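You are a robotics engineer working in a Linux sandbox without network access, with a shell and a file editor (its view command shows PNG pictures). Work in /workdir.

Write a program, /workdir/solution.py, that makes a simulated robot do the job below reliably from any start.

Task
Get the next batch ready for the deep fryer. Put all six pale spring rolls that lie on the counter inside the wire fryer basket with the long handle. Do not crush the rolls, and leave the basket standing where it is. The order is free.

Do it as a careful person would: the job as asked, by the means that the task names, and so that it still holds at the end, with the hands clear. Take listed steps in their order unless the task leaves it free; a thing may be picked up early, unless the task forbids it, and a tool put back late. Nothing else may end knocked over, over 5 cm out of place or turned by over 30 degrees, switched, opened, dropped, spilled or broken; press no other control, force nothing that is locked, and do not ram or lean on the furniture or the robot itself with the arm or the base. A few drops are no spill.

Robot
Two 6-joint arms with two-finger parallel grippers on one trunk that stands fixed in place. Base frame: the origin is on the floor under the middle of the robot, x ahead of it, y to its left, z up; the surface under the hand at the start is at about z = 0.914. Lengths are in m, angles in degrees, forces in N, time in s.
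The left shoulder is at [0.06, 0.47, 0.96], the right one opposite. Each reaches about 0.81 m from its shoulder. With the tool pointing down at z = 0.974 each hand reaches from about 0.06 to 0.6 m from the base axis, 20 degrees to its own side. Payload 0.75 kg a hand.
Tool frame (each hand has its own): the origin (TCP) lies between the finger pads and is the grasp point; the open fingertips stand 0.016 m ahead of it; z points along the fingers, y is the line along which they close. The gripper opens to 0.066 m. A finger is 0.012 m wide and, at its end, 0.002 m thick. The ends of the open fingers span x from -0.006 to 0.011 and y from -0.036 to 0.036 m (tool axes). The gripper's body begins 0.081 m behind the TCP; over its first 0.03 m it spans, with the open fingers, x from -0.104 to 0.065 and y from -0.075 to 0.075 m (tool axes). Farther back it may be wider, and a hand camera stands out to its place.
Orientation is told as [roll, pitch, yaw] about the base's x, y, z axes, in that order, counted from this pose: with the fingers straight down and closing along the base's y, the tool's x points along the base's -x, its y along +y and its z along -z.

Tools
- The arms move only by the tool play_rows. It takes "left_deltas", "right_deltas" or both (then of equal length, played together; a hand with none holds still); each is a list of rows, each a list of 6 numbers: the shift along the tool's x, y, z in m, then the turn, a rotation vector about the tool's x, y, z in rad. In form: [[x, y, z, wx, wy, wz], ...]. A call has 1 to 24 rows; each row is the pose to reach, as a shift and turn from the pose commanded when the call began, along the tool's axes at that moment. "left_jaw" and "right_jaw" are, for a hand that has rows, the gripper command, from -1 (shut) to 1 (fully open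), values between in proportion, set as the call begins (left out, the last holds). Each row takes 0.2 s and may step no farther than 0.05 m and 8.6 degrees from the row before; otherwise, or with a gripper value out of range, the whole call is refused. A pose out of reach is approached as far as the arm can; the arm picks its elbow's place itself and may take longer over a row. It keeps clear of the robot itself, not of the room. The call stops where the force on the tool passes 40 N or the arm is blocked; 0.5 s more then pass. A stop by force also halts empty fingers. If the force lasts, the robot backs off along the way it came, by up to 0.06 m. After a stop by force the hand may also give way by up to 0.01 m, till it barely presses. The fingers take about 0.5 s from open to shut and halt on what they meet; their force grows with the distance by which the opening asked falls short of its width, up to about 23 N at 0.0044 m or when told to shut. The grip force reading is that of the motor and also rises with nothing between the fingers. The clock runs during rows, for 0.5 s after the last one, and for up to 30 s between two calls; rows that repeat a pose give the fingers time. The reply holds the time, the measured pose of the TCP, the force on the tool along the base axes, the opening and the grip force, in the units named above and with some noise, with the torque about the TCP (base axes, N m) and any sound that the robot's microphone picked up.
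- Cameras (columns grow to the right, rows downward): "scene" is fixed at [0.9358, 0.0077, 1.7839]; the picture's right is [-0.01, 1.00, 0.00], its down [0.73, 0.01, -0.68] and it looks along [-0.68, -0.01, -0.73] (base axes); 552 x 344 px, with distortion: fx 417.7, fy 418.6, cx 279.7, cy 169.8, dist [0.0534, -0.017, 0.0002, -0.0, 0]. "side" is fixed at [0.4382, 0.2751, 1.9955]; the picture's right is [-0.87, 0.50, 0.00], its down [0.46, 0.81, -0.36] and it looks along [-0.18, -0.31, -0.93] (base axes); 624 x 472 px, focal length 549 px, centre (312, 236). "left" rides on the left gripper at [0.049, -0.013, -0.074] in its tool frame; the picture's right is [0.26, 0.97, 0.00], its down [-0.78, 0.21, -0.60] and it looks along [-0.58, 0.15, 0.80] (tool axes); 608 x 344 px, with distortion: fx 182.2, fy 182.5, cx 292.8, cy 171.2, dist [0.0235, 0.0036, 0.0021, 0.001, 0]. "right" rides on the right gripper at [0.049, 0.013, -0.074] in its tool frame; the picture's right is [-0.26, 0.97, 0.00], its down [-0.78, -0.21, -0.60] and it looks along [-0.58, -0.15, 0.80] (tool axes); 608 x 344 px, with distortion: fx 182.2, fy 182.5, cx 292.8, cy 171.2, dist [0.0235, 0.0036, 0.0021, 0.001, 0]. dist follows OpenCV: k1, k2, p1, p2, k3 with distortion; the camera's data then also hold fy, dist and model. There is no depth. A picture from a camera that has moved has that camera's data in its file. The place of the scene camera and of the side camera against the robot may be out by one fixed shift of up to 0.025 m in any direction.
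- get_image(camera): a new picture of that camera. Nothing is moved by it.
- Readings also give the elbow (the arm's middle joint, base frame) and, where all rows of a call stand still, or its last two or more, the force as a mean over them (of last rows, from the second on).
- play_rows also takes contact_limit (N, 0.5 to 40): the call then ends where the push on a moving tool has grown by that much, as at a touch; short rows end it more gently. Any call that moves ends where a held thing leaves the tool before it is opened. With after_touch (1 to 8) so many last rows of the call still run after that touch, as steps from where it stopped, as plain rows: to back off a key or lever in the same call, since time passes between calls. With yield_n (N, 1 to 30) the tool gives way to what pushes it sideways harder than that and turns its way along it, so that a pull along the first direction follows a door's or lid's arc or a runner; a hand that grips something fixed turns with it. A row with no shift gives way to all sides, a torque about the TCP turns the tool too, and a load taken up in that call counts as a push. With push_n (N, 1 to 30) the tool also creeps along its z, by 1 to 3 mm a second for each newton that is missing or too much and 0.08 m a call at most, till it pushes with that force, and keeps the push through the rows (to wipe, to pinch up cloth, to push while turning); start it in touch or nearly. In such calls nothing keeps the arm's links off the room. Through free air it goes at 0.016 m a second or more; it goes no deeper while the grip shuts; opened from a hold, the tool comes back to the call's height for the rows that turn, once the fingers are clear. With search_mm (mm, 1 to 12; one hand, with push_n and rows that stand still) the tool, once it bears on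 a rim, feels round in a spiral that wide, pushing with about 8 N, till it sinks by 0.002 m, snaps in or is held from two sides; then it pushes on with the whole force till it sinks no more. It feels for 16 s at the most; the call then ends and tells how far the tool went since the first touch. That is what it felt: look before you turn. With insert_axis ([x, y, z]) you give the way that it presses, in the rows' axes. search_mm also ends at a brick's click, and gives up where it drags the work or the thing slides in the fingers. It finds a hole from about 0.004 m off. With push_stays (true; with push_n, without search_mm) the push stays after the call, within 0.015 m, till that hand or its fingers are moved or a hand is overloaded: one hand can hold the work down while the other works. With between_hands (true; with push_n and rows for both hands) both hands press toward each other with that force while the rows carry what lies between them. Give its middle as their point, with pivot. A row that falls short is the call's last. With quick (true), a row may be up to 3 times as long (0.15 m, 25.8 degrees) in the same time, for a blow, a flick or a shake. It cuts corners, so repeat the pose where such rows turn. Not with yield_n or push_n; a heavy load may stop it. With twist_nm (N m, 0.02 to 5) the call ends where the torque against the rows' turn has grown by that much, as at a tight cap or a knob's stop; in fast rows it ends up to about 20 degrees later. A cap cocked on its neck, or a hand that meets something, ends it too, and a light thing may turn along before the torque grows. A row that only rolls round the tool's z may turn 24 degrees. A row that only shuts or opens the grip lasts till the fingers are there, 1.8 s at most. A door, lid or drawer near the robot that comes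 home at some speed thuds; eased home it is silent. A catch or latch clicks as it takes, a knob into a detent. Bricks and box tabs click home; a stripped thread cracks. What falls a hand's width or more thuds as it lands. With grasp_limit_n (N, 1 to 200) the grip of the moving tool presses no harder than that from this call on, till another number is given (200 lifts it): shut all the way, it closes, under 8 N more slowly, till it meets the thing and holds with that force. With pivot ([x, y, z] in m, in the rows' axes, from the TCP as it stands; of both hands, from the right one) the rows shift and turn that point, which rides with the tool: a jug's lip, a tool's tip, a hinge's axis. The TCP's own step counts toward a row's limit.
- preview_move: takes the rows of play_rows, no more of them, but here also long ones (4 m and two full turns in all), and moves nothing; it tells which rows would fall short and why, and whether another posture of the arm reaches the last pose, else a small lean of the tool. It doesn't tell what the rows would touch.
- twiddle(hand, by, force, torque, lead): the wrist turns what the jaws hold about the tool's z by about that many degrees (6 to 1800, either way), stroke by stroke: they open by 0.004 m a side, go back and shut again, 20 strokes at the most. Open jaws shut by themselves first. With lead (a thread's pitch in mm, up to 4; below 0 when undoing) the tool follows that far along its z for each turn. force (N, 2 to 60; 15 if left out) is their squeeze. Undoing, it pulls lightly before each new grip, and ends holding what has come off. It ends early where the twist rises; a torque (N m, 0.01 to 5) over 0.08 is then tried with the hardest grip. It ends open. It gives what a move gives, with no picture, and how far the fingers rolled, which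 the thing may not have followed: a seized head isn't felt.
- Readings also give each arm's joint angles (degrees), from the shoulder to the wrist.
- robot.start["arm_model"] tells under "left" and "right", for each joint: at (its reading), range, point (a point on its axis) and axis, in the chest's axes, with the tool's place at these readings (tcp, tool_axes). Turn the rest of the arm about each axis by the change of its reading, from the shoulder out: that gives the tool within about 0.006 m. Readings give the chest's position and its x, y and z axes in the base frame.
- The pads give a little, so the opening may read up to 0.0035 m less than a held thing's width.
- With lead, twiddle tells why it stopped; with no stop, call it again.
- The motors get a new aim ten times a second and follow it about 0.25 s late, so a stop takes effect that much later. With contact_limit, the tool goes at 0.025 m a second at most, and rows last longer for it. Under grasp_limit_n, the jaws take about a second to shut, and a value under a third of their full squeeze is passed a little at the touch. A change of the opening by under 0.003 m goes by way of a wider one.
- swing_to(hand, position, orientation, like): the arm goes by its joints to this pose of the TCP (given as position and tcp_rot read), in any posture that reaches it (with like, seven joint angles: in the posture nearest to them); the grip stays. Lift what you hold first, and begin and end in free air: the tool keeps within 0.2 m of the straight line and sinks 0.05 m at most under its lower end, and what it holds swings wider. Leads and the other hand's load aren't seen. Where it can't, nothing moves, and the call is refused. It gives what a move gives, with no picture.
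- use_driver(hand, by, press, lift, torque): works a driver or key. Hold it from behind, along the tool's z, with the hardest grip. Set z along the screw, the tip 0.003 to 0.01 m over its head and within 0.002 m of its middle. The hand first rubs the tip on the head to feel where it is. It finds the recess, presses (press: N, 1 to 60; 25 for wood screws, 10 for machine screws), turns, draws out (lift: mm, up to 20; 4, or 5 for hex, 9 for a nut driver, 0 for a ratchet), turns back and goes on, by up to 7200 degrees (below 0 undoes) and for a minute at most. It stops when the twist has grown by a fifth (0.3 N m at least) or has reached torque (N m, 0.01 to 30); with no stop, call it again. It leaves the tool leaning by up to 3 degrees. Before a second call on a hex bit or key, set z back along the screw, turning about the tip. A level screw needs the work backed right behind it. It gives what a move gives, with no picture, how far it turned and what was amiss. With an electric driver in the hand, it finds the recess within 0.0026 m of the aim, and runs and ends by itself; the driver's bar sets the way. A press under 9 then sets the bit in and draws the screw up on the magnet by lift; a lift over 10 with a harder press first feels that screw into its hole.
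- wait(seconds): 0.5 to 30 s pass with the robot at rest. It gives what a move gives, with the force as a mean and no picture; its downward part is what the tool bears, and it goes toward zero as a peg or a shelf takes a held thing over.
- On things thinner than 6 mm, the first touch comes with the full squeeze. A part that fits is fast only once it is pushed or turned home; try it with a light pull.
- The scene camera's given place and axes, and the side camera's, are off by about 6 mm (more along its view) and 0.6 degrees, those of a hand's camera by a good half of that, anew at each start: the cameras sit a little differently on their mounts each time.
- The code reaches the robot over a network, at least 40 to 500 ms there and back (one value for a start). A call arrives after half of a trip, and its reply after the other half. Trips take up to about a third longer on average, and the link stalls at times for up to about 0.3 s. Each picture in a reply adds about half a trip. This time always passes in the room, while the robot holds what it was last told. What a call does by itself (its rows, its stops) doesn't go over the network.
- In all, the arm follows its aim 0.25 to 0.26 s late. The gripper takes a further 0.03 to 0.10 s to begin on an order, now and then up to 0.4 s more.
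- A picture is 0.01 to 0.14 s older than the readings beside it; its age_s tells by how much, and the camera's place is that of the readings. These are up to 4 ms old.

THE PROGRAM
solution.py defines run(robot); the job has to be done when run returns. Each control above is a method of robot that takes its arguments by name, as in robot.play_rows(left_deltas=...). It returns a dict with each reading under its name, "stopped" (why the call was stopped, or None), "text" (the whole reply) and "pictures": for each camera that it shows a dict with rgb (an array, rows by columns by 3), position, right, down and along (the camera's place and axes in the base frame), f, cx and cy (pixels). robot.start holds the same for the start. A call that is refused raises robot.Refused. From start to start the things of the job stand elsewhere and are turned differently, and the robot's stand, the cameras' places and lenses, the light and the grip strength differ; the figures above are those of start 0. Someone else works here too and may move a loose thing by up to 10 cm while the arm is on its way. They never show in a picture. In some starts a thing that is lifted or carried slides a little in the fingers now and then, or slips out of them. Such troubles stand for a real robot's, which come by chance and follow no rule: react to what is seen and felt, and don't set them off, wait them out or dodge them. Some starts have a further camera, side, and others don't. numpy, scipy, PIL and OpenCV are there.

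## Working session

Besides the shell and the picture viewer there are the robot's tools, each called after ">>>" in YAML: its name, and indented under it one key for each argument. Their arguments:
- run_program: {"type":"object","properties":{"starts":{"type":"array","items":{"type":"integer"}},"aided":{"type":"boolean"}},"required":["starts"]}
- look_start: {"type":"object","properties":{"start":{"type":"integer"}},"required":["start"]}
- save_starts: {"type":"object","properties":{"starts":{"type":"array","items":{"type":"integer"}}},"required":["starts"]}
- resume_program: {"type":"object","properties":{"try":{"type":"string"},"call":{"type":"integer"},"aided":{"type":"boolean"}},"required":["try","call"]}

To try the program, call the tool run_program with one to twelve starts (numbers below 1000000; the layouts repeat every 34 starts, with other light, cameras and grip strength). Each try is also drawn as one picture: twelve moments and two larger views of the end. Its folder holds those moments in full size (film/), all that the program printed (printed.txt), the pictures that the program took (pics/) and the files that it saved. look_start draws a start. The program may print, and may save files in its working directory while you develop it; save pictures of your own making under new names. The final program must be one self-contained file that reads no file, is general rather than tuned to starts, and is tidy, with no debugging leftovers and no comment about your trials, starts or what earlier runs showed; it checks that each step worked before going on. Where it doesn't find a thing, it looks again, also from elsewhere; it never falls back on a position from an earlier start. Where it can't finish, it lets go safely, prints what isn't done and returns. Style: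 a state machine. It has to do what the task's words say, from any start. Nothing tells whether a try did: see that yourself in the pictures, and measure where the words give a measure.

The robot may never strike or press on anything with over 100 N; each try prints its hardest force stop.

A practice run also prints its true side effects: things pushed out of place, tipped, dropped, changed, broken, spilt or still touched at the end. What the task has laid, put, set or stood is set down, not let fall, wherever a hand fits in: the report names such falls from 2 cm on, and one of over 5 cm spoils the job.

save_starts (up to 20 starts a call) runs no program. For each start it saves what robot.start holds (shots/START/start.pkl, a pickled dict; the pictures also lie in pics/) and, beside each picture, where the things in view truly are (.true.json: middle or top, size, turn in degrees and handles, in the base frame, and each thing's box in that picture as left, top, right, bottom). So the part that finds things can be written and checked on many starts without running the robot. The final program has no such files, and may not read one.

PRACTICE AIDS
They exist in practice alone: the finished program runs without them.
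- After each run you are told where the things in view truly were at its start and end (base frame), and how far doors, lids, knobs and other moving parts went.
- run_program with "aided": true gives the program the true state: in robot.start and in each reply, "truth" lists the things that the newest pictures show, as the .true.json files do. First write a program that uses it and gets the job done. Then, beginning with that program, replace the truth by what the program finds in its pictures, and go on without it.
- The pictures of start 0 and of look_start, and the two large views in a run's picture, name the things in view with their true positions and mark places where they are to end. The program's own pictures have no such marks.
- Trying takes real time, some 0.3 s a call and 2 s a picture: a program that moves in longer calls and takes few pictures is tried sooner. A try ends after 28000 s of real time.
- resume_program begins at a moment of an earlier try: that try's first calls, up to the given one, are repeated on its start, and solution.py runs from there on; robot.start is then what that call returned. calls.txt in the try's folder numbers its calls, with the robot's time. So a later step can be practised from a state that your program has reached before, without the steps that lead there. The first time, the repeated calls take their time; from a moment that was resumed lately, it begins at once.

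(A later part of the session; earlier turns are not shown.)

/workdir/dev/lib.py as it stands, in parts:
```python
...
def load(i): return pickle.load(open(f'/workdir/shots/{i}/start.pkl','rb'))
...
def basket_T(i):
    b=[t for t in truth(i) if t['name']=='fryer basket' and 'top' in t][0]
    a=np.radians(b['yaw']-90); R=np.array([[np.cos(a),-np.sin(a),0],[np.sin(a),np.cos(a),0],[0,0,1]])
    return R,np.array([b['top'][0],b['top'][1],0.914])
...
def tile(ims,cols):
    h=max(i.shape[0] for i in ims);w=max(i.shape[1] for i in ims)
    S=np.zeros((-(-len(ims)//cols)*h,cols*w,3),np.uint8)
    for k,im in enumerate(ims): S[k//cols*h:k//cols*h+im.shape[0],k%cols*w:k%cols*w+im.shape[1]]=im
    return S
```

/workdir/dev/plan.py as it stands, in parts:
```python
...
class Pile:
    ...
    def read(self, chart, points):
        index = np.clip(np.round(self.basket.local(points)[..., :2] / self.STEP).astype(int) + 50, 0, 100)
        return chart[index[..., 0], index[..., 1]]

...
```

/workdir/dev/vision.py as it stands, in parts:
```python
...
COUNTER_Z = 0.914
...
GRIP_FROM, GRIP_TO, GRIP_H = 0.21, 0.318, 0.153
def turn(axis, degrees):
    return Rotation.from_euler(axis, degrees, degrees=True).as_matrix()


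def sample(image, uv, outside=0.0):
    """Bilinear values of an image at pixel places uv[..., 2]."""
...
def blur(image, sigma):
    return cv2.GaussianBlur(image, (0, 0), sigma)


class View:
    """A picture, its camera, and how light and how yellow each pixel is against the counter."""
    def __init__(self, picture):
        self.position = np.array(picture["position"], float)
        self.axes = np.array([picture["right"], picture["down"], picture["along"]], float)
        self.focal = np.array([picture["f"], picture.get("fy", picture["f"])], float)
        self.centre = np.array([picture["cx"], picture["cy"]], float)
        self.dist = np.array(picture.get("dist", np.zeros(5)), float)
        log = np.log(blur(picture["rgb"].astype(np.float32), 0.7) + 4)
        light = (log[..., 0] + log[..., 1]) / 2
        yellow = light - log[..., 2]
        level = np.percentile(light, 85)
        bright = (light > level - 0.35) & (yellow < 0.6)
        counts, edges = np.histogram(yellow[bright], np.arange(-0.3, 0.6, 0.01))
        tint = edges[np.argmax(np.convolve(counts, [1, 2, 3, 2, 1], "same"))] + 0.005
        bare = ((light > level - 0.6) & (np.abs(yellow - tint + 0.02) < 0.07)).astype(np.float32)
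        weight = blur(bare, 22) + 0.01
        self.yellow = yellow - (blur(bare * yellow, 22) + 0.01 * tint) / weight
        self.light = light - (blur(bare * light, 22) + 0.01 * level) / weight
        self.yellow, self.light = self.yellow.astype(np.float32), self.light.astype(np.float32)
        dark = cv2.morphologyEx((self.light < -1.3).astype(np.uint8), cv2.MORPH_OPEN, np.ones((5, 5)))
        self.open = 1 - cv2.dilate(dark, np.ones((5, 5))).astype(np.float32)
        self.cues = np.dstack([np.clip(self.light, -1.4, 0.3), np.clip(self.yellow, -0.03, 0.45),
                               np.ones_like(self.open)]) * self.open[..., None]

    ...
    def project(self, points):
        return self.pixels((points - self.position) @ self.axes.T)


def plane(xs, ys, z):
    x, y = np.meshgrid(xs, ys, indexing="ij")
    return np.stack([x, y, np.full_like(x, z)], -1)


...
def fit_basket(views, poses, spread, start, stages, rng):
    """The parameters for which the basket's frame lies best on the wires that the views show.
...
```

View /workdir/dev/c.png

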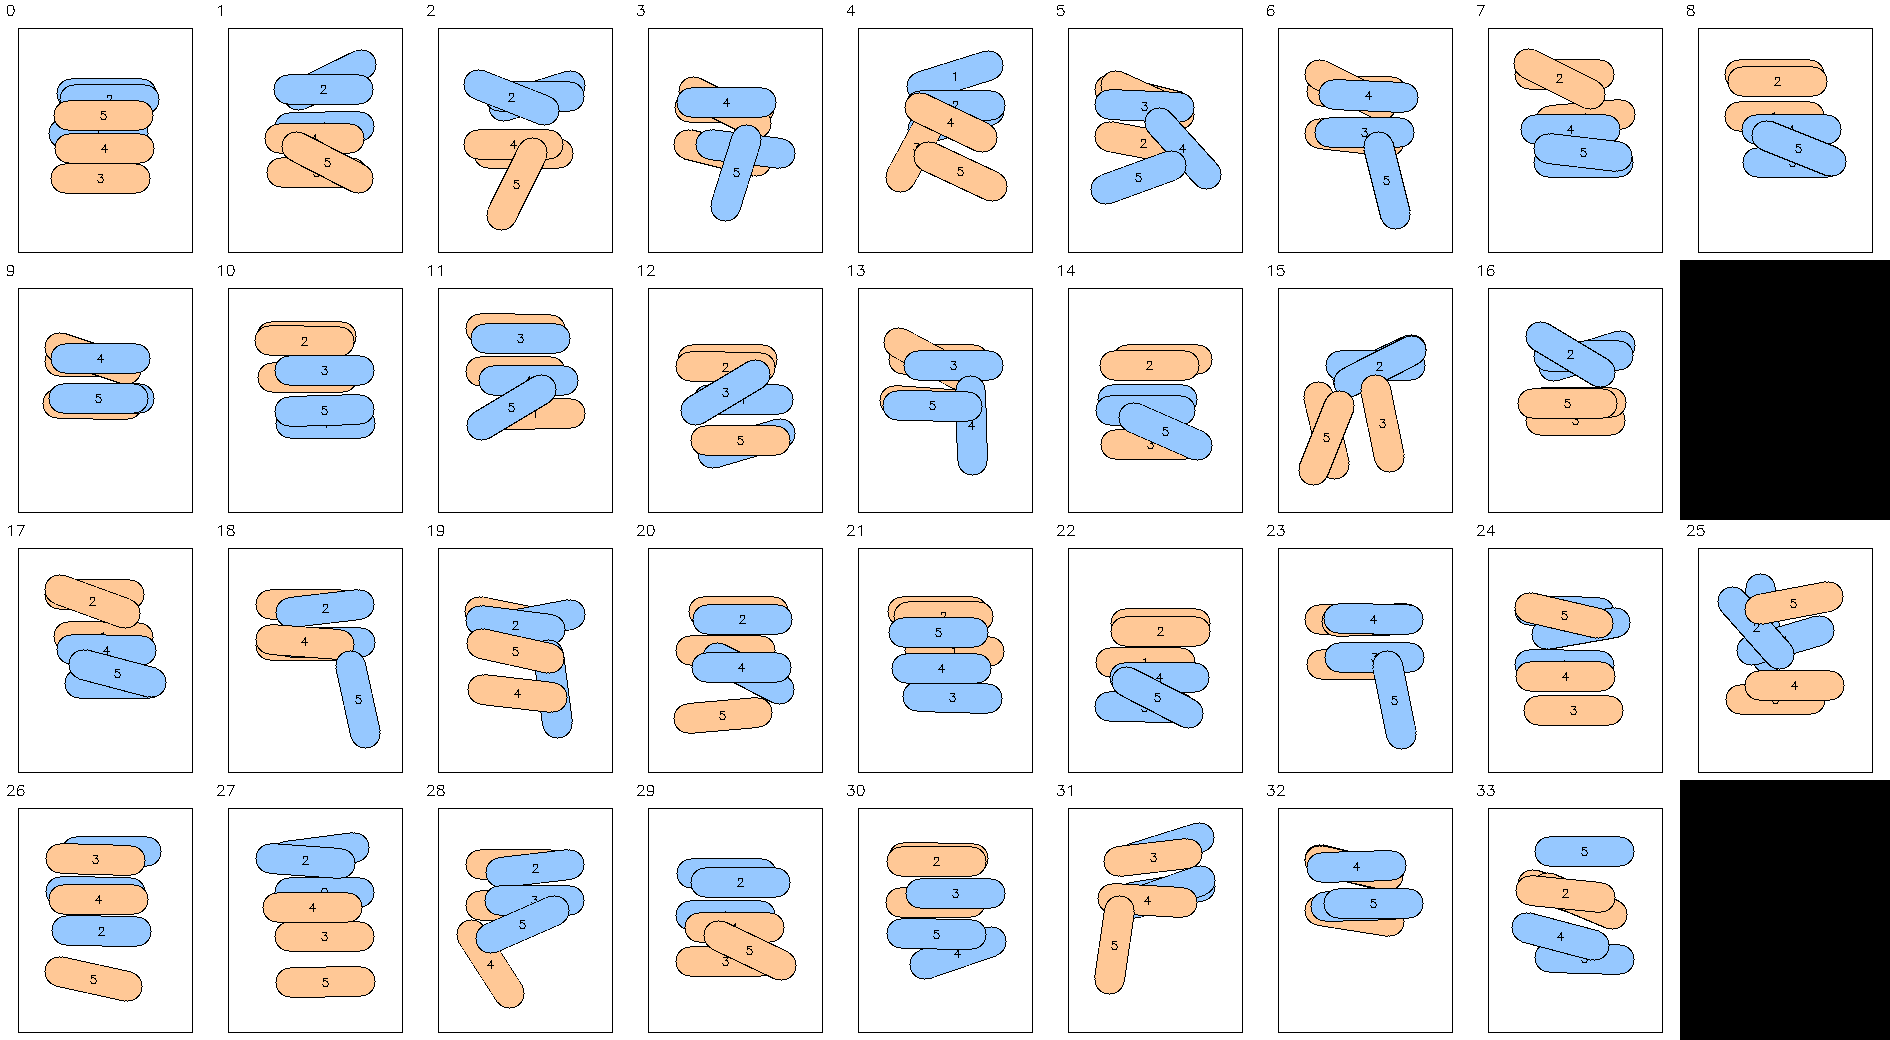

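```bash
cd /workdir; cat dev/t_model3.py; cat runs/006_start0/solution.py | tail -60; ls runs
```

```text
import sys; sys.path.insert(0,'dev')
from lib import *
from head import *
import vision as V
from scipy.optimize import least_squares
np.set_printoptions(precision=1,suppress=True,linewidth=200)
sets=pickle.load(open('dev/sets.pkl','rb'))
def res(a,D,side,mode):
    out=[]
    W=V.WIRE_ENDS.copy()
    if 'd' in mode:
        W[...,0]*=1+a[27]/112; W[...,1]*=1+a[28]/87; W[...,2]=W[...,2]*(1+a[29]/105)
    for d in D:
        q=d['q']; v=d['v']
        dq=a[:6]+(a[12:18]*d['s'] if 'b' in mode else 0)+(a[18:24]*d['g'] if 'g' in mode else 0)+(a[30:36]*np.tanh(d['g']/0.05) if 'p' in mode else 0)
        if 'e' in mode: dq=dq+a[36:42]*np.radians(q-D[0]['q'])
        p0,R0_=fk(side,q); p,R=fk(side,q+dq)
        p=p+R@a[6:9]/1000; R=R@Rot.from_rotvec(np.radians(a[9:12])).as_matrix()
        if 't' in mode: p=p+a[24:27]/1000
        P=W[d['ok']]@(d['Rb']@rot('z',a[42])).T+d['tb']
        P=(P-p)@R@R0_.T+p0
        out.append(((v.project(P).mean(1)-d['uv'])*d['n']).sum(1))
    return np.r_[np.concatenate(out),a/np.r_[[3]*6,[3]*3,[.4]*3,[.5]*6,[1]*6,[15]*3,[2]*3,[1]*6,[1]*6,0.3]]
for (i,side),D in sets.items():
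    print(i,side,len(D))
    for mode in ('t','td','tdb','tdg','tdp','tde'):
        r=least_squares(res,np.zeros(43),args=(D,side,mode),loss='soft_l1',f_scale=1,max_nfev=12); a=r.x
        qh=ik(side,np.array([.3,SH[side][1],1.158]),R0); he=(fk(side,qh+a[:6])[0]-fk(side,qh)[0])*1000+a[24:27]
        print('  ',mode.ljust(4),'%.2f'%np.abs(r.fun[:-43]).mean(),*([a[:6],a[6:12],a[24:27],'home',he,a[27:30]] if mode=='td' else []),a[18:24] if 'g' in mode else '',a[12:18] if 'b' in mode else '',a[30:36] if 'p' in mode else '',a[36:42] if 'e' in mode else '')
            s.r=s.robot.play_rows(**a,**kw)
            s.p=s.p+s.R@d*m/n; s.R=s.R@Rot.from_rotvec(w*m/n).as_matrix()
            if s.r['stopped']:
                print('STOP',s.r['text']); s.p,s.R=s.meas(); return s.r
            if m==n: return s.r
    def err(s):
        p,R=s.meas(); return np.round((p-s.p)*1000,1),np.round(np.degrees(Rot.from_matrix(R@s.R.T).as_rotvec()),1)
SH={'left':np.array([0.06,0.47,0.96]),'right':np.array([0.06,-0.47,0.96])}
def wd(side,p,R): return np.linalg.norm(p-0.1997*R[:,2]-SH[side])
def pose(side,p,tilt,spin=0):
    d=np.array(p)-SH[side]; az=np.degrees(np.arctan2(d[1],d[0]))
    return rot('z',az)@rot('y',-tilt)@rot('z',spin)@R0
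def ik(side,p,R):
    w=p-0.1997*R[:,2]-SH[side]; az=np.arctan2(w[1],w[0]); r=np.hypot(w[0],w[1]); d=np.linalg.norm(w); u,f=0.3059,0.3
    e=np.arctan2(r,w[2]); a1=e-np.arccos(np.clip((u*u+d*d-f*f)/(2*u*d),-1,1)); a2=e+np.arccos(np.clip((f*f+d*d-u*u)/(2*f*d),-1,1))
    F=Rot.from_euler('ZY',[az,a2]).as_matrix()
    a,b,c=Rot.from_matrix(F.T@R).as_euler('ZYZ')
    if abs(a)>np.pi/2+0.6: a,b,c=a-np.sign(a)*np.pi,-b,c-np.sign(c)*np.pi
    return np.degrees([az,a1,a2-a1,a,b,c])
def fk(side,q):
    q=np.radians(q); U=Rot.from_euler('ZY',[q[0],q[1]]).as_matrix(); F=Rot.from_euler('ZY',[q[0],q[1]+q[2]]).as_matrix()
    R=F@Rot.from_euler('ZYZ',q[3:]).as_matrix()
    return SH[side]+0.3059*U[:,2]+0.3*F[:,2]+0.1997*R[:,2],R
def visible(side,p,R,B):
    sg=1 if side=='left' else -1
    c=p+R@[0.049,-0.013*sg,-0.074]; A=np.array([[0.26*sg,0.97,0],[-0.78,0.21*sg,-0.6],[-0.58,0.15*sg,0.8]])@R.T
    q=(B-c)@A.T
    if q[:,2].min()<0.03: return 0
    u=sg*182*q[:,0]/q[:,2]; v=171+182*q[:,1]/q[:,2]
    lim=np.interp(u,[-300,-65,-64,55,56,290],[120,115,330,330,145,245])
    return np.mean((np.abs(u)<280)&(v>5)&(v<lim))
def run(robot):
    log=[]; rng=np.random.default_rng(5)
    tr=robot.start['truth']
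    b=[t for t in tr if t['name']=='fryer basket' and 'top' in t][0]; B=np.array(b['top'])
    pts=np.array([(u,v,z) for z in (0,0.1) for u in np.linspace(-.11,.11,5) for v in np.linspace(-.087,.087,5) if abs(u)>.1 or abs(v)>.08])@rot('z',b['yaw']-90).T+B
    for side in ('left','right'):
        A=Arm(robot,side); home=(A.p.copy(),A.R.copy()); sg=1 if side=='left' else -1
        A.go(A.p+[0.05,-0.1*sg,0.02],A.R)
        n=0
        while n<16:
            p=np.array([B[0]+rng.uniform(-.2,.05),B[1]+sg*rng.uniform(0.0,0.25),rng.uniform(1.12,1.2)])
            R=rot('z',rng.uniform(-180,180))@rot('x',rng.uniform(0,45)); R=R@rot('z',rng.uniform(-180,180))@R0
            q=ik(side,p,R)
            if not(0.42<wd(side,p,R)<0.595) or abs(q[3])>45 or abs(q[5])>115 or not 35<q[4]<115: continue
            if visible(side,p,R,pts)<0.8 or np.linalg.norm(p-B-[0,0,.05])>0.27: continue
            q0=ik(side,A.p,A.R); P0=(A.p.copy(),A.R.copy())
            N=int(max(3,np.abs(q-q0).max()/5,np.degrees(Rot.from_matrix(A.R.T@R).magnitude())/5,np.abs(q-q0)[:3].max()/2.5))+1
            way=[fk(side,q0+(q-q0)*k/N) for k in range(1,N+1)]
            if min(w[0][2] for w in way)<1.115 or N>22: continue
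            rows=[list(np.r_[A.R.T@(w[0]-A.p),Rot.from_matrix(A.R.T@w[1]).as_rotvec()]) for w in way]
            try: r=robot.play_rows(**{side+'_deltas':rows+[rows[-1]]})
            except robot.Refused as e: print(e); continue
            A.r=r; A.p,A.R=way[-1]
            if r['stopped']: print(r['stopped']); A.p,A.R=A.meas()
            g={side:robot.get_image(camera=side)['pictures'][side]}
            log.append(dict(tag=str(n),side=side,read=r,pics=g,cmd=(A.p,A.R),prev=P0)); n+=1
        A.go(A.p+[-0.03,0.05*sg,0.02],A.R)
        A.go(*home)
    pickle.dump(log,open('log.pkl','wb'))
003_start8
004_start8
005_start0
005_start19
006_start0
006_start18
006_start8
```

View /workdir/start0/pics/000_scene.png

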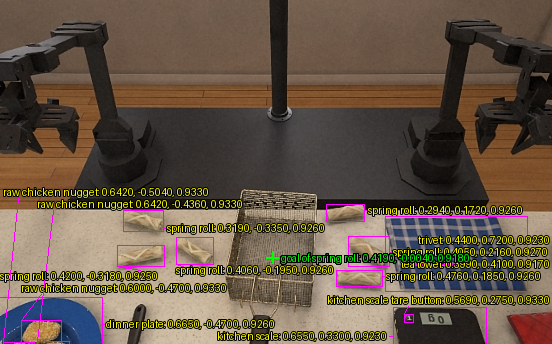

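View /workdir/start0/pics/000_side.png

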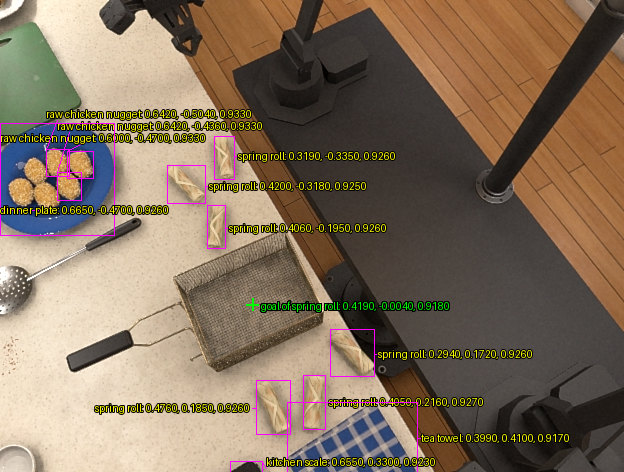

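```bash
cd /workdir; cat > dev/t_feat.py <<'E'
import sys; sys.path.insert(0,'dev')
from lib import *
from vision import *
ims=[]
for i in [int(a) for a in sys.argv[1:]]:
    S=load(i)
    for c in ('scene','side'):
        p=S['pictures'][c]; v=View(p)
        rough=blur(np.abs(v.light-blur(v.light,1.5)),2.5)
        f=lambda a,lo,hi: cv2.cvtColor(np.clip((a-lo)/(hi-lo)*255,0,255).astype(np.uint8),cv2.COLOR_GRAY2BGR)
        row=[p['rgb'][:,:,::-1],f(v.light,-2,.3),f(v.yellow,-.2,.6),f(rough,0,.1)]
        ims+=[cv2.resize(a,(480,int(480*a.shape[0]/a.shape[1])),interpolation=cv2.INTER_AREA) for a in row]
cv2.imwrite('dev/c.png',tile(ims,4))
E
python3 dev/t_feat.py 3 17
```

```text
(no output)
```

View /workdir/dev/c.png

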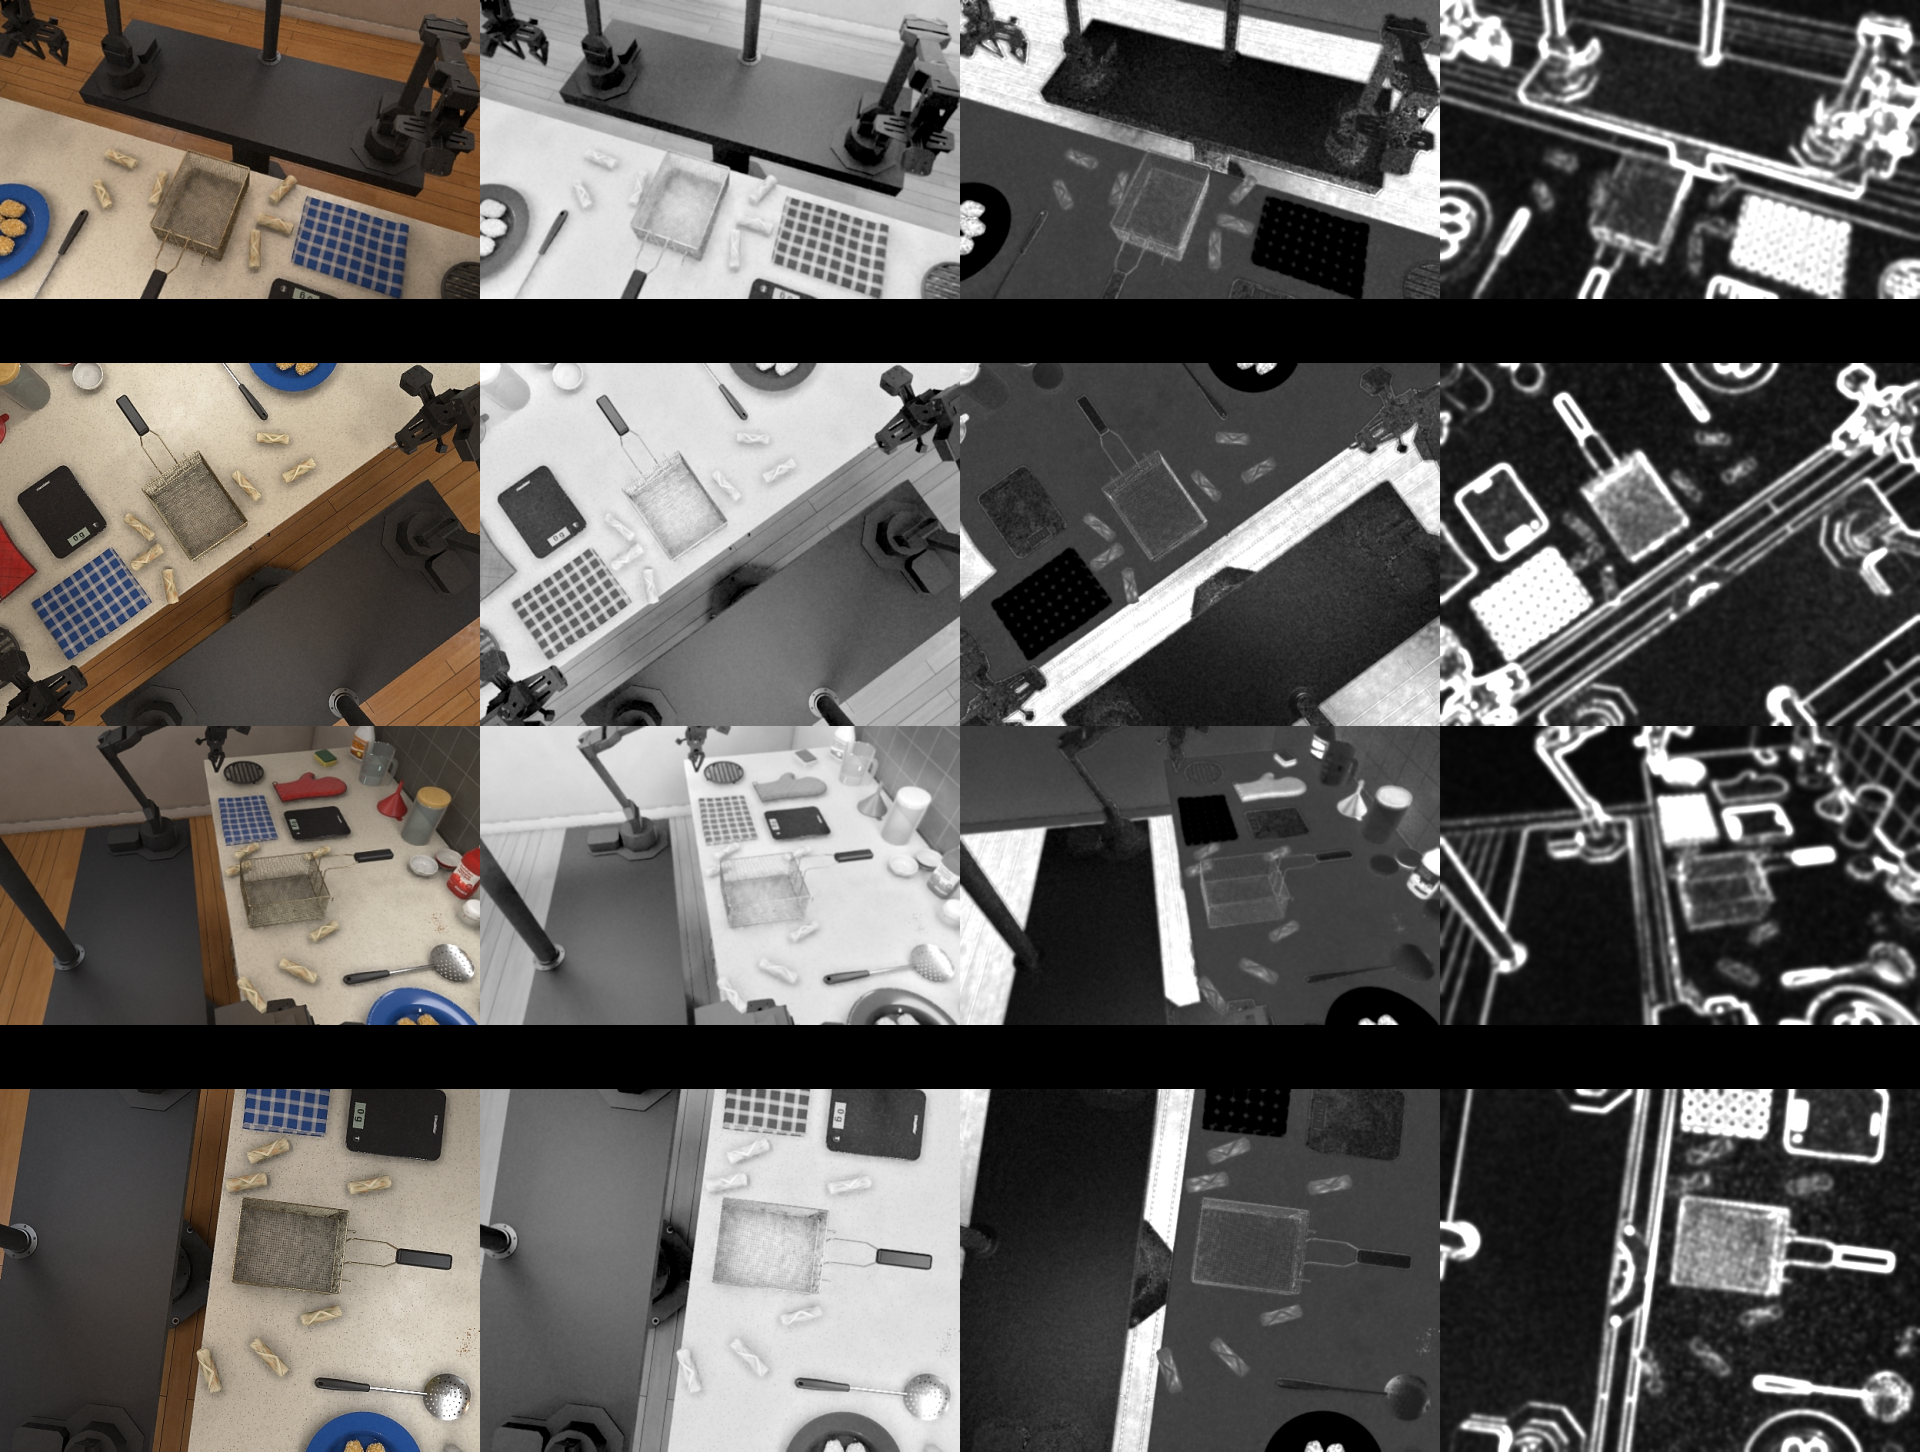

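```bash
cd /workdir; python3 - <<'E'
s=open('dev/vision.py').read()
s=s.replace("""        bare = ((light > level - 0.6) & (np.abs(yellow - tint + 0.02) < 0.07)).astype(np.float32)
""","""        self.shade, self.rough = light - level, blur(np.abs(light - blur(light, 1.5)), 2.5)
        bare = ((self.shade > -0.6) & (self.rough < 0.03) & (np.abs(yellow - tint + 0.02) < 0.07)).astype(np.float32)
""")
open('dev/vision.py','w').write(s)
E
cat > dev/t_glob.py <<'E'
import sys,time; sys.path.insert(0,'dev')
from lib import *
from vision import *
np.set_printoptions(precision=2,suppress=True,linewidth=200)
body=np.array([(u,v,z) for z in (0.002,0.05,0.09) for u in np.linspace(-.105,.105,7) for v in np.linspace(-.08,.08,5) if z<0.01 or abs(u)>.1 or abs(v)>.07])
for i in range(0,34,2):
    S=load(i); R,t=basket_T(i)
    for c in ('scene','side'):
        v=View(S['pictures'][c]); uv=v.project(body@R.T+t)
        f=lambda a:np.percentile(sample(a.astype(np.float32),uv),[10,50,90])
        b=(v.shade>-.4)&(np.abs(v.yellow)<.05)
        print(i,c,f(blur(v.shade,2)),f(blur(v.yellow,2)),f(v.rough*10),'counter rough',np.percentile(v.rough[b]*10,[20,50,80]))
E
python3 dev/t_glob.py
```

```text
0 scene [-0.69 -0.47 -0.28] [0.01 0.06 0.11] [0.27 0.58 1.03] counter rough [0.07 0.09 0.26]
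0 side [-0.9  -0.71 -0.49] [0.02 0.07 0.17] [0.28 0.43 0.75] counter rough [0.05 0.07 0.13]
2 scene [-0.75 -0.5  -0.2 ] [0.   0.03 0.14] [0.18 0.31 0.54] counter rough [0.05 0.07 0.2 ]
2 side [-0.79 -0.56 -0.17] [0.02 0.06 0.11] [0.32 0.47 0.67] counter rough [0.07 0.1  0.15]
4 scene [-0.69 -0.46 -0.18] [0.   0.05 0.12] [0.19 0.3  0.51] counter rough [0.06 0.09 0.22]
4 side [-0.73 -0.5  -0.19] [0.02 0.05 0.12] [0.51 0.84 1.14] counter rough [0.09 0.12 0.22]
6 scene [-0.64 -0.51 -0.23] [0.02 0.08 0.17] [0.24 0.32 0.6 ] counter rough [0.05 0.07 0.19]
6 side [-0.64 -0.44 -0.18] [0.02 0.06 0.14] [0.26 0.33 0.64] counter rough [0.07 0.09 0.2 ]
8 scene [-0.71 -0.44 -0.18] [0.01 0.05 0.13] [0.23 0.37 0.59] counter rough [0.06 0.08 0.28]
8 side [-0.85 -0.68 -0.21] [0.02 0.05 0.14] [0.4  0.55 0.82] counter rough [0.08 0.11 0.19]
10 scene [-0.69 -0.49 -0.27] [0.01 0.03 0.1 ] [0.16 0.25 0.42] counter rough [0.06 0.08 0.21]
10 side [-0.86 -0.44 -0.28] [0.02 0.04 0.12] [0.35 0.48 1.08] counter rough [0.06 0.08 0.17]
12 scene [-0.62 -0.47 -0.2 ] [0.01 0.05 0.1 ] [0.18 0.32 0.6 ] counter rough [0.04 0.08 0.29]
12 side [-0.87 -0.55 -0.36] [0.03 0.05 0.14] [0.29 0.39 0.89] counter rough [0.08 0.1  0.18]
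14 scene [-0.64 -0.38 -0.14] [-0.01  0.02  0.12] [0.15 0.27 0.6 ] counter rough [0.06 0.07 0.18]
14 side [-0.8  -0.51 -0.34] [0.01 0.05 0.11] [0.24 0.44 0.64] counter rough [0.06 0.08 0.16]
16 scene [-0.72 -0.51 -0.3 ] [0.   0.07 0.15] [0.21 0.37 0.7 ] counter rough [0.05 0.07 0.18]
16 side [-0.43 -0.32 -0.06] [-0.    0.01  0.05] [0.14 0.37 0.59] counter rough [0.08 0.1  0.25]
18 scene [-0.64 -0.47 -0.28] [0.   0.03 0.12] [0.19 0.32 0.63] counter rough [0.06 0.07 0.19]
18 side [-0.81 -0.54 -0.37] [0.02 0.06 0.14] [0.29 0.46 0.79] counter rough [0.06 0.08 0.14]
20 scene [-0.58 -0.43 -0.26] [0.02 0.08 0.16] [0.12 0.33 0.67] counter rough [0.04 0.07 0.23]
20 side [-0.91 -0.61 -0.35] [0.02 0.05 0.2 ] [0.33 0.43 0.69] counter rough [0.05 0.07 0.13]
22 scene [-0.55 -0.35 -0.11] [-0.    0.01  0.08] [0.1  0.21 0.51] counter rough [0.05 0.06 0.19]
22 side [-0.64 -0.5  -0.28] [0.   0.03 0.09] [0.18 0.32 0.64] counter rough [0.06 0.08 0.19]
24 scene [-1.01 -0.57 -0.38] [-0.    0.08  0.2 ] [0.22 0.4  1.06] counter rough [0.05 0.07 0.15]
24 side [-0.88 -0.55 -0.3 ] [0.02 0.04 0.35] [0.34 0.5  0.8 ] counter rough [0.07 0.09 0.14]
26 scene [-0.69 -0.56 -0.21] [-0.    0.05  0.13] [0.18 0.3  0.51] counter rough [0.05 0.07 0.2 ]
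26 side [-0.74 -0.56 -0.3 ] [0.01 0.05 0.11] [0.32 0.44 0.66] counter rough [0.07 0.09 0.14]
28 scene [-0.69 -0.48 -0.18] [0.   0.03 0.16] [0.21 0.33 0.69] counter rough [0.06 0.08 0.23]
28 side [-0.65 -0.47 -0.27] [0.02 0.06 0.1 ] [0.37 0.55 0.9 ] counter rough [0.07 0.09 0.19]
30 scene [-0.68 -0.54 -0.23] [0.01 0.09 0.16] [0.27 0.54 1.08] counter rough [0.06 0.08 0.26]
30 side [-0.82 -0.63 -0.41] [0.03 0.07 0.17] [0.43 0.52 0.8 ] counter rough [0.06 0.08 0.15]
32 scene [-0.65 -0.52 -0.08] [0.   0.04 0.08] [0.19 0.27 0.54] counter rough [0.05 0.08 0.24]
32 side [-0.8  -0.58 -0.33] [0.03 0.05 0.19] [0.51 0.63 1.2 ] counter rough [0.09 0.12 0.19]
```

```bash
cd /workdir; cat >> dev/vision.py <<'E'


def guess_basket(view):
    """Roughly where a view shows mesh in the basket's shape with a black grip beside it: x, y, heading."""
    shade, yellow = blur(view.shade, 2), blur(view.yellow, 2)
    mesh = (shade > -1.2) & (shade < -0.15) & (yellow > -0.03) & (yellow < 0.3) & (view.rough > 0.015)
    mesh, black = blur(mesh.astype(np.float32), 1.5), blur((view.shade < -1.1).astype(np.float32), 2)
    body = np.array([(u, v, z) for u in np.linspace(-0.105, 0.105, 7) for v in np.linspace(-0.08, 0.08, 5)
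                     for z in (0.0, 0.09) if z == 0 or abs(u) > 0.1 or abs(v) > 0.07])
    grip = np.linspace([GRIP_FROM + 0.01, 0, GRIP_H], [GRIP_TO - 0.01, 0, GRIP_H], 4)
    places = plane(np.arange(0.2, 0.8, 0.0125), np.arange(-0.4, 0.4, 0.0125), COUNTER_Z).reshape(-1, 1, 3)
    guesses = []
    for heading in np.arange(-180, 180, 6.0):
        axes = turn("z", heading)
        score = sample(mesh, view.project(places + body @ axes.T), 0.3).mean(1)
        score += 0.15 * sample(black, view.project(places + grip @ axes.T), 0.6).mean(1)
        guesses.append((score.max(), *places[score.argmax(), 0, :2], heading))
    return np.array(sorted(guesses, reverse=True))[:, 1:]
E
cat > dev/t_glob.py <<'E'
import sys,time; sys.path.insert(0,'dev')
from lib import *
from vision import *
np.set_printoptions(precision=1,suppress=True,linewidth=200)
def fit_fixed(v,g,rng):
    o=np.array([g[0],g[1],COUNTER_Z])
    def poses(x):
        return [(v.axes@turn('z',g[2]+x[3]),v.axes@(o+x[:3]-v.position))]
    x,f,s=fit_basket([v],poses,np.array([.02,.02,.015,6]),np.zeros(4),(12,6,3,2),rng)
    return o+x[:3],g[2]+x[3],f[0],s[0]
for i in range(34):
    S=load(i); R,t=basket_T(i); h=np.degrees(np.arctan2(R[1,0],R[0,0])); rng=np.random.default_rng(0)
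    for c in ('scene','side'):
        v=View(S['pictures'][c]); t0=time.time(); G=guess_basket(v); t1=time.time()
        F=[fit_fixed(v,g,rng) for g in G[:6]]
        o,a,f,s=max(F,key=lambda f:f[2])
        print(i,c[:2],np.r_[(G[0,:2]-t[:2])*1e3,G[0,2]-h],'->',np.r_[(o-t)*1e3,a-h],'%.0f/%.0f'%(f,s),[round(k[2]) for k in F],end='  |  ' if c=='scene' else '\n')
print(t1-t0,time.time()-t1)
E
python3 dev/t_glob.py
```

```text
0 sc [  -6.5   -8.5 -175. ] -> [-14.5  -5.4  -7.    0. ] 27/40 [27, 27, 27, 27, 26, 27]  |  0 si [ -6.5  -8.5 179. ] -> [  -6.1   -5.2    0.1 -178.9] 30/39 [30, 30, 29, 30, 9, 29]
1 sc [-27.5   0.    0. ] -> [-35.7  -0.  -17.8  -0. ] 26/39 [26, 26, 25, 26, 26, 14]  |  1 si [10. 25. 72.] -> [-17.    8.1  16.6  -0.1] 25/40 [10, 10, 8, 7, 25, 15]
2 sc [ -15.    12.5 -168. ] -> [-19.8   4.7 -19.1   0.9] 26/42 [24, 24, 24, 24, 24, 26]  |  2 si [-15.   12.5   0. ] -> [-20.9   5.3   2.8   0.1] 31/36 [31, 29, 29, 29, 29, 30]
3 sc [-13. -19.   1.] -> [ -7.8 -23.2  -0.7   1.1] 25/39 [25, 24, 24, 8, 24, 6]  |  3 si [  -0.5   -6.5 -179. ] -> [  0.5 -16.4  16.7   0.3] 27/38 [25, 25, 25, 27, 25, 25]
4 sc [-12.5  -9.5   1. ] -> [-15.7  -5.8  -4.2  -0.2] 24/43 [24, 23, 6, 8, 5, 6]  |  4 si [-25.   3.   1.] -> [-19.6  -1.9   2.5  -0.1] 33/42 [33, 32, 31, 6, 8, 7]
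5 sc [-19.  -16.5   3. ] -> [ -7.3 -13.6  25.4  -1.7] 23/36 [23, 23, 8, 8, 8, 23]  |  5 si [  6.  -16.5 165. ] -> [-10.  -14.9 -13.9   0.3] 33/40 [31, 31, 31, 31, 33, 15]
6 sc [   9.   -14.5 -184. ] -> [-4.6 -5.3 -7.4 -1.4] 26/40 [24, 25, 25, 25, 26, 25]  |  6 si [ -16.   -14.5 -178. ] -> [ -5.5 -14.6  -5.5  -0.7] 32/36 [31, 31, 31, 32, 31, 30]
7 sc [ 22.5 -12.5   0. ] -> [ 12.3  -4.8 -21.   -0.8] 27/41 [27, 7, 27, 7, 7, 7]  |  7 si [  10.    0. -180.] -> [15.2 -9.4 -3.2 -0.3] 33/39 [30, 30, 30, 30, 30, 33]
8 sc [  -2.5   12.5 -180. ] -> [-4.1  3.  -8.3  0.7] 28/39 [28, 28, 28, 27, 7, 28]  |  8 si [-15.   0.   0.] -> [-15.7  -0.2  -4.3   0.4] 29/36 [29, 29, 29, 29, 29, 27]
9 sc [   6.     6.5 -138. ] -> [ 2.5  2.8 -6.8  1.3] 25/40 [6, 25, 6, 6, 23, 25]  |  9 si [-6.5 19.   0. ] -> [-10.5  18.1   4.2   0.3] 34/38 [33, 33, 34, 31, 33, 31]
10 sc [ -40.    2. -173.] -> [ 4.  10.9  0.5  0.9] 26/42 [18, 18, 18, 16, 18, 26]  |  10 si [10.  14.5  1. ] -> [ 7.  13.6 16.2 -0.3] 27/33 [27, 27, 25, 27, 25, 25]
11 sc [23.5  5.5  0. ] -> [ 28.4  -0.6 -10.   -0. ] 28/39 [28, 7, 6, 10, 6, 15]  |  11 si [ 11.  -7. 180.] -> [10.9  1.4 -3.3 -0.4] 31/37 [28, 31, 28, 31, 28, 6]
12 sc [  -2.5    0.  -180. ] -> [  7.1 -12.1   3.7 179.9] 26/37 [26, 25, 25, 26, 25, 25]  |  12 si [10.  0.  0.] -> [  7.  -14.4   0.4   0.7] 32/36 [32, 30, 30, 32, 30, 30]
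13 sc [-2.  8. -1.] -> [ 13.4   2.5 -11.2  -0.4] 27/43 [27, 7, 13, 26, 13, 7]  |  13 si [10.5  8.  -1. ] -> [14.8  8.7 -2.5 -0.1] 28/40 [28, 16, 25, 16, 16, 27]
14 sc [ -2.5 -25.    0. ] -> [ -6.3 -19.8 -24.9  -0.1] 26/39 [26, 6, 9, 26, 10, 9]  |  14 si [ -2.5 -12.5   0. ] -> [ -7.5 -13.3  -5.7   0.3] 31/37 [31, 31, 8, 8, 6, 29]
15 sc [ 55.  -6. -58.] -> [14.2 -3.7  1.2 -1.7] 20/36 [7, 9, 13, 8, 13, 20]  |  15 si [5.  6.5 2. ] -> [ 5.2 12.6 -0.7 -0.6] 28/37 [28, 26, 27, 27, 26, 26]
16 sc [-2.5 12.5  0. ] -> [-8.3  9.4 -2.5 -0. ] 24/39 [24, 8, 6, 8, 7, 8]  |  16 si [ 10.  25. 174.] -> [ 8.4 23.2  4.7  0.2] 30/41 [26, 26, 9, 30, 26, 9]
17 sc [ -27.5   12.5 -180. ] -> [-20.2 -10.6   4.5 179.7] 28/40 [27, 28, 27, 27, 26, 28]  |  17 si [-15.  25.   0.] -> [-8.4 13.5  1.6  0.2] 30/38 [30, 28, 28, 30, 28, 28]
18 sc [10.  0.  0.] -> [ 17.    4.1 -18.5   0.2] 27/39 [27, 6, 6, 26, 5, 7]  |  18 si [10.  12.5  0. ] -> [ 9.5  1.3 -0.9  0.5] 30/39 [28, 27, 28, 30, 28, 28]
19 sc [ -2.5 -12.5   0. ] -> [-5.4 -9.7 -1.9 -0.5] 25/41 [25, 24, 24, 23, 10, 23]  |  19 si [  -2.5  -12.5 -180. ] -> [-14.9 -18.7  -8.9   0.5] 28/36 [27, 28, 27, 27, 27, 27]
20 sc [-15.   0.   0.] -> [-7.  -5.3  9.   0.6] 25/41 [25, 24, 24, 25, 15, 6]  |  20 si [ -15.   -12.5 -174. ] -> [-12.3 -13.8 -10.4   0. ] 32/39 [30, 30, 30, 30, 32, 30]
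21 sc [15.5 11.5  2. ] -> [20.7 11.3  2.8 -0.5] 27/42 [26, 13, 25, 25, 25, 27]  |  21 si [15.5 24.  62. ] -> [-18.   30.9  -5.3  91.8] 14/39 [5, 6, 6, 12, 5, 14]
22 sc [-20.   21.5   2. ] -> [-21.8  21.1  -3.8  -0.6] 21/41 [21, 21, 20, 12, 19, 20]  |  22 si [   5.   34. -148.] -> [ -1.9  21.9  -8.7 179.7] 24/39 [6, 24, 8, 6, 6, 24]
23 sc [-3.5 -2.5  3. ] -> [-19.9  17.  -26.9  -0.4] 20/40 [20, 20, 6, 6, 5, 9]  |  23 si [  -3.5   -2.5 -177. ] -> [  -9.1    7.7   -5.6 -179.7] 25/37 [23, 23, 24, 23, 25, 24]
24 sc [  18.5    4.  -176. ] -> [ 11.6   2.2 -21.4  -2.3] 24/39 [24, 23, 24, 23, 23, 23]  |  24 si [  31.    -8.5 -176. ] -> [  20.9   -8.2  -12.5 -179.8] 24/36 [24, 24, 24, 24, 10, 24]
25 sc [ 5.  8. -0.] -> [ 2.3 12.4 -8.1  0.3] 18/41 [18, 18, 5, 5, 6, 5]  |  25 si [-20.   8.  -0.] -> [-13.6   9.3   9.6   0.7] 24/32 [24, 23, 23, 19, 24, 24]
26 sc [ -2.   -0.5 175. ] -> [-2.7  4.7 -1.8 -0.7] 24/38 [23, 23, 24, 23, 23, 23]  |  26 si [ 10.5  12.  175. ] -> [13.9  2.2 -3.9 -0.3] 30/40 [27, 28, 29, 28, 30, 8]
27 sc [ 11.5 -13.5 132. ] -> [ -9.3   7.6 -14.8   2.1] 28/39 [6, 28, 22, 8, 8, 7]  |  27 si [-13.5  -1.   -0. ] -> [-16.4  -9.   14.    0.2] 30/40 [30, 27, 27, 27, 30, 27]
28 sc [ -2.5 -12.5   0. ] -> [ -1.4 -12.9  -8.8   0.4] 27/41 [27, 26, 25, 8, 27, 7]  |  28 si [  10.    0. -180.] -> [ 8.9 -5.4 -2.7 -0. ] 30/38 [25, 25, 25, 25, 25, 30]
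29 sc [-15.    0.5  -2. ] -> [-21.7 -18.  -14.3   1.4] 17/41 [17, 17, 13, 13, 6, 8]  |  29 si [  -2.5    0.5 -146. ] -> [-36.8  25.6 -28.2  89.9] 19/40 [6, 6, 19, 5, 5, 14]
30 sc [-6.5  1.  -0. ] -> [-25.6  -2.  -18.3  -1.6] 26/37 [26, 26, 26, 26, 25, 25]  |  30 si [-6.5 13.5 -0. ] -> [-10.3   2.9   6.5   0. ] 32/37 [32, 30, 30, 30, 30, 32]
31 sc [-10.    1.5   2. ] -> [-9.9 -7.9 -0.6 -0.6] 25/42 [25, 24, 24, 14, 23, 9]  |  31 si [-10. -11. 176.] -> [ -6.8 -14.4   4.4  -0.2] 31/37 [28, 31, 31, 28, 28, 28]
32 sc [  12.    7. -109.] -> [22.9  3.4  4.   0.2] 34/44 [9, 8, 6, 10, 34, 34]  |  32 si [ -0.5 -18.  179. ] -> [  7.4 -11.6  11.8   0.4] 33/37 [30, 33, 33, 30, 33, 30]
33 sc [ 10.  -12.5   0. ] -> [ -3.  -22.4 -19.2   0.5] 21/37 [21, 21, 21, 7, 8, 7]  |  33 si [ 10.  -12.5 174. ] -> [  9.7 -12.3   2.1  -0.1] 34/40 [32, 32, 32, 31, 34, 31]
0.9106180667877197 0.3430495262145996
```

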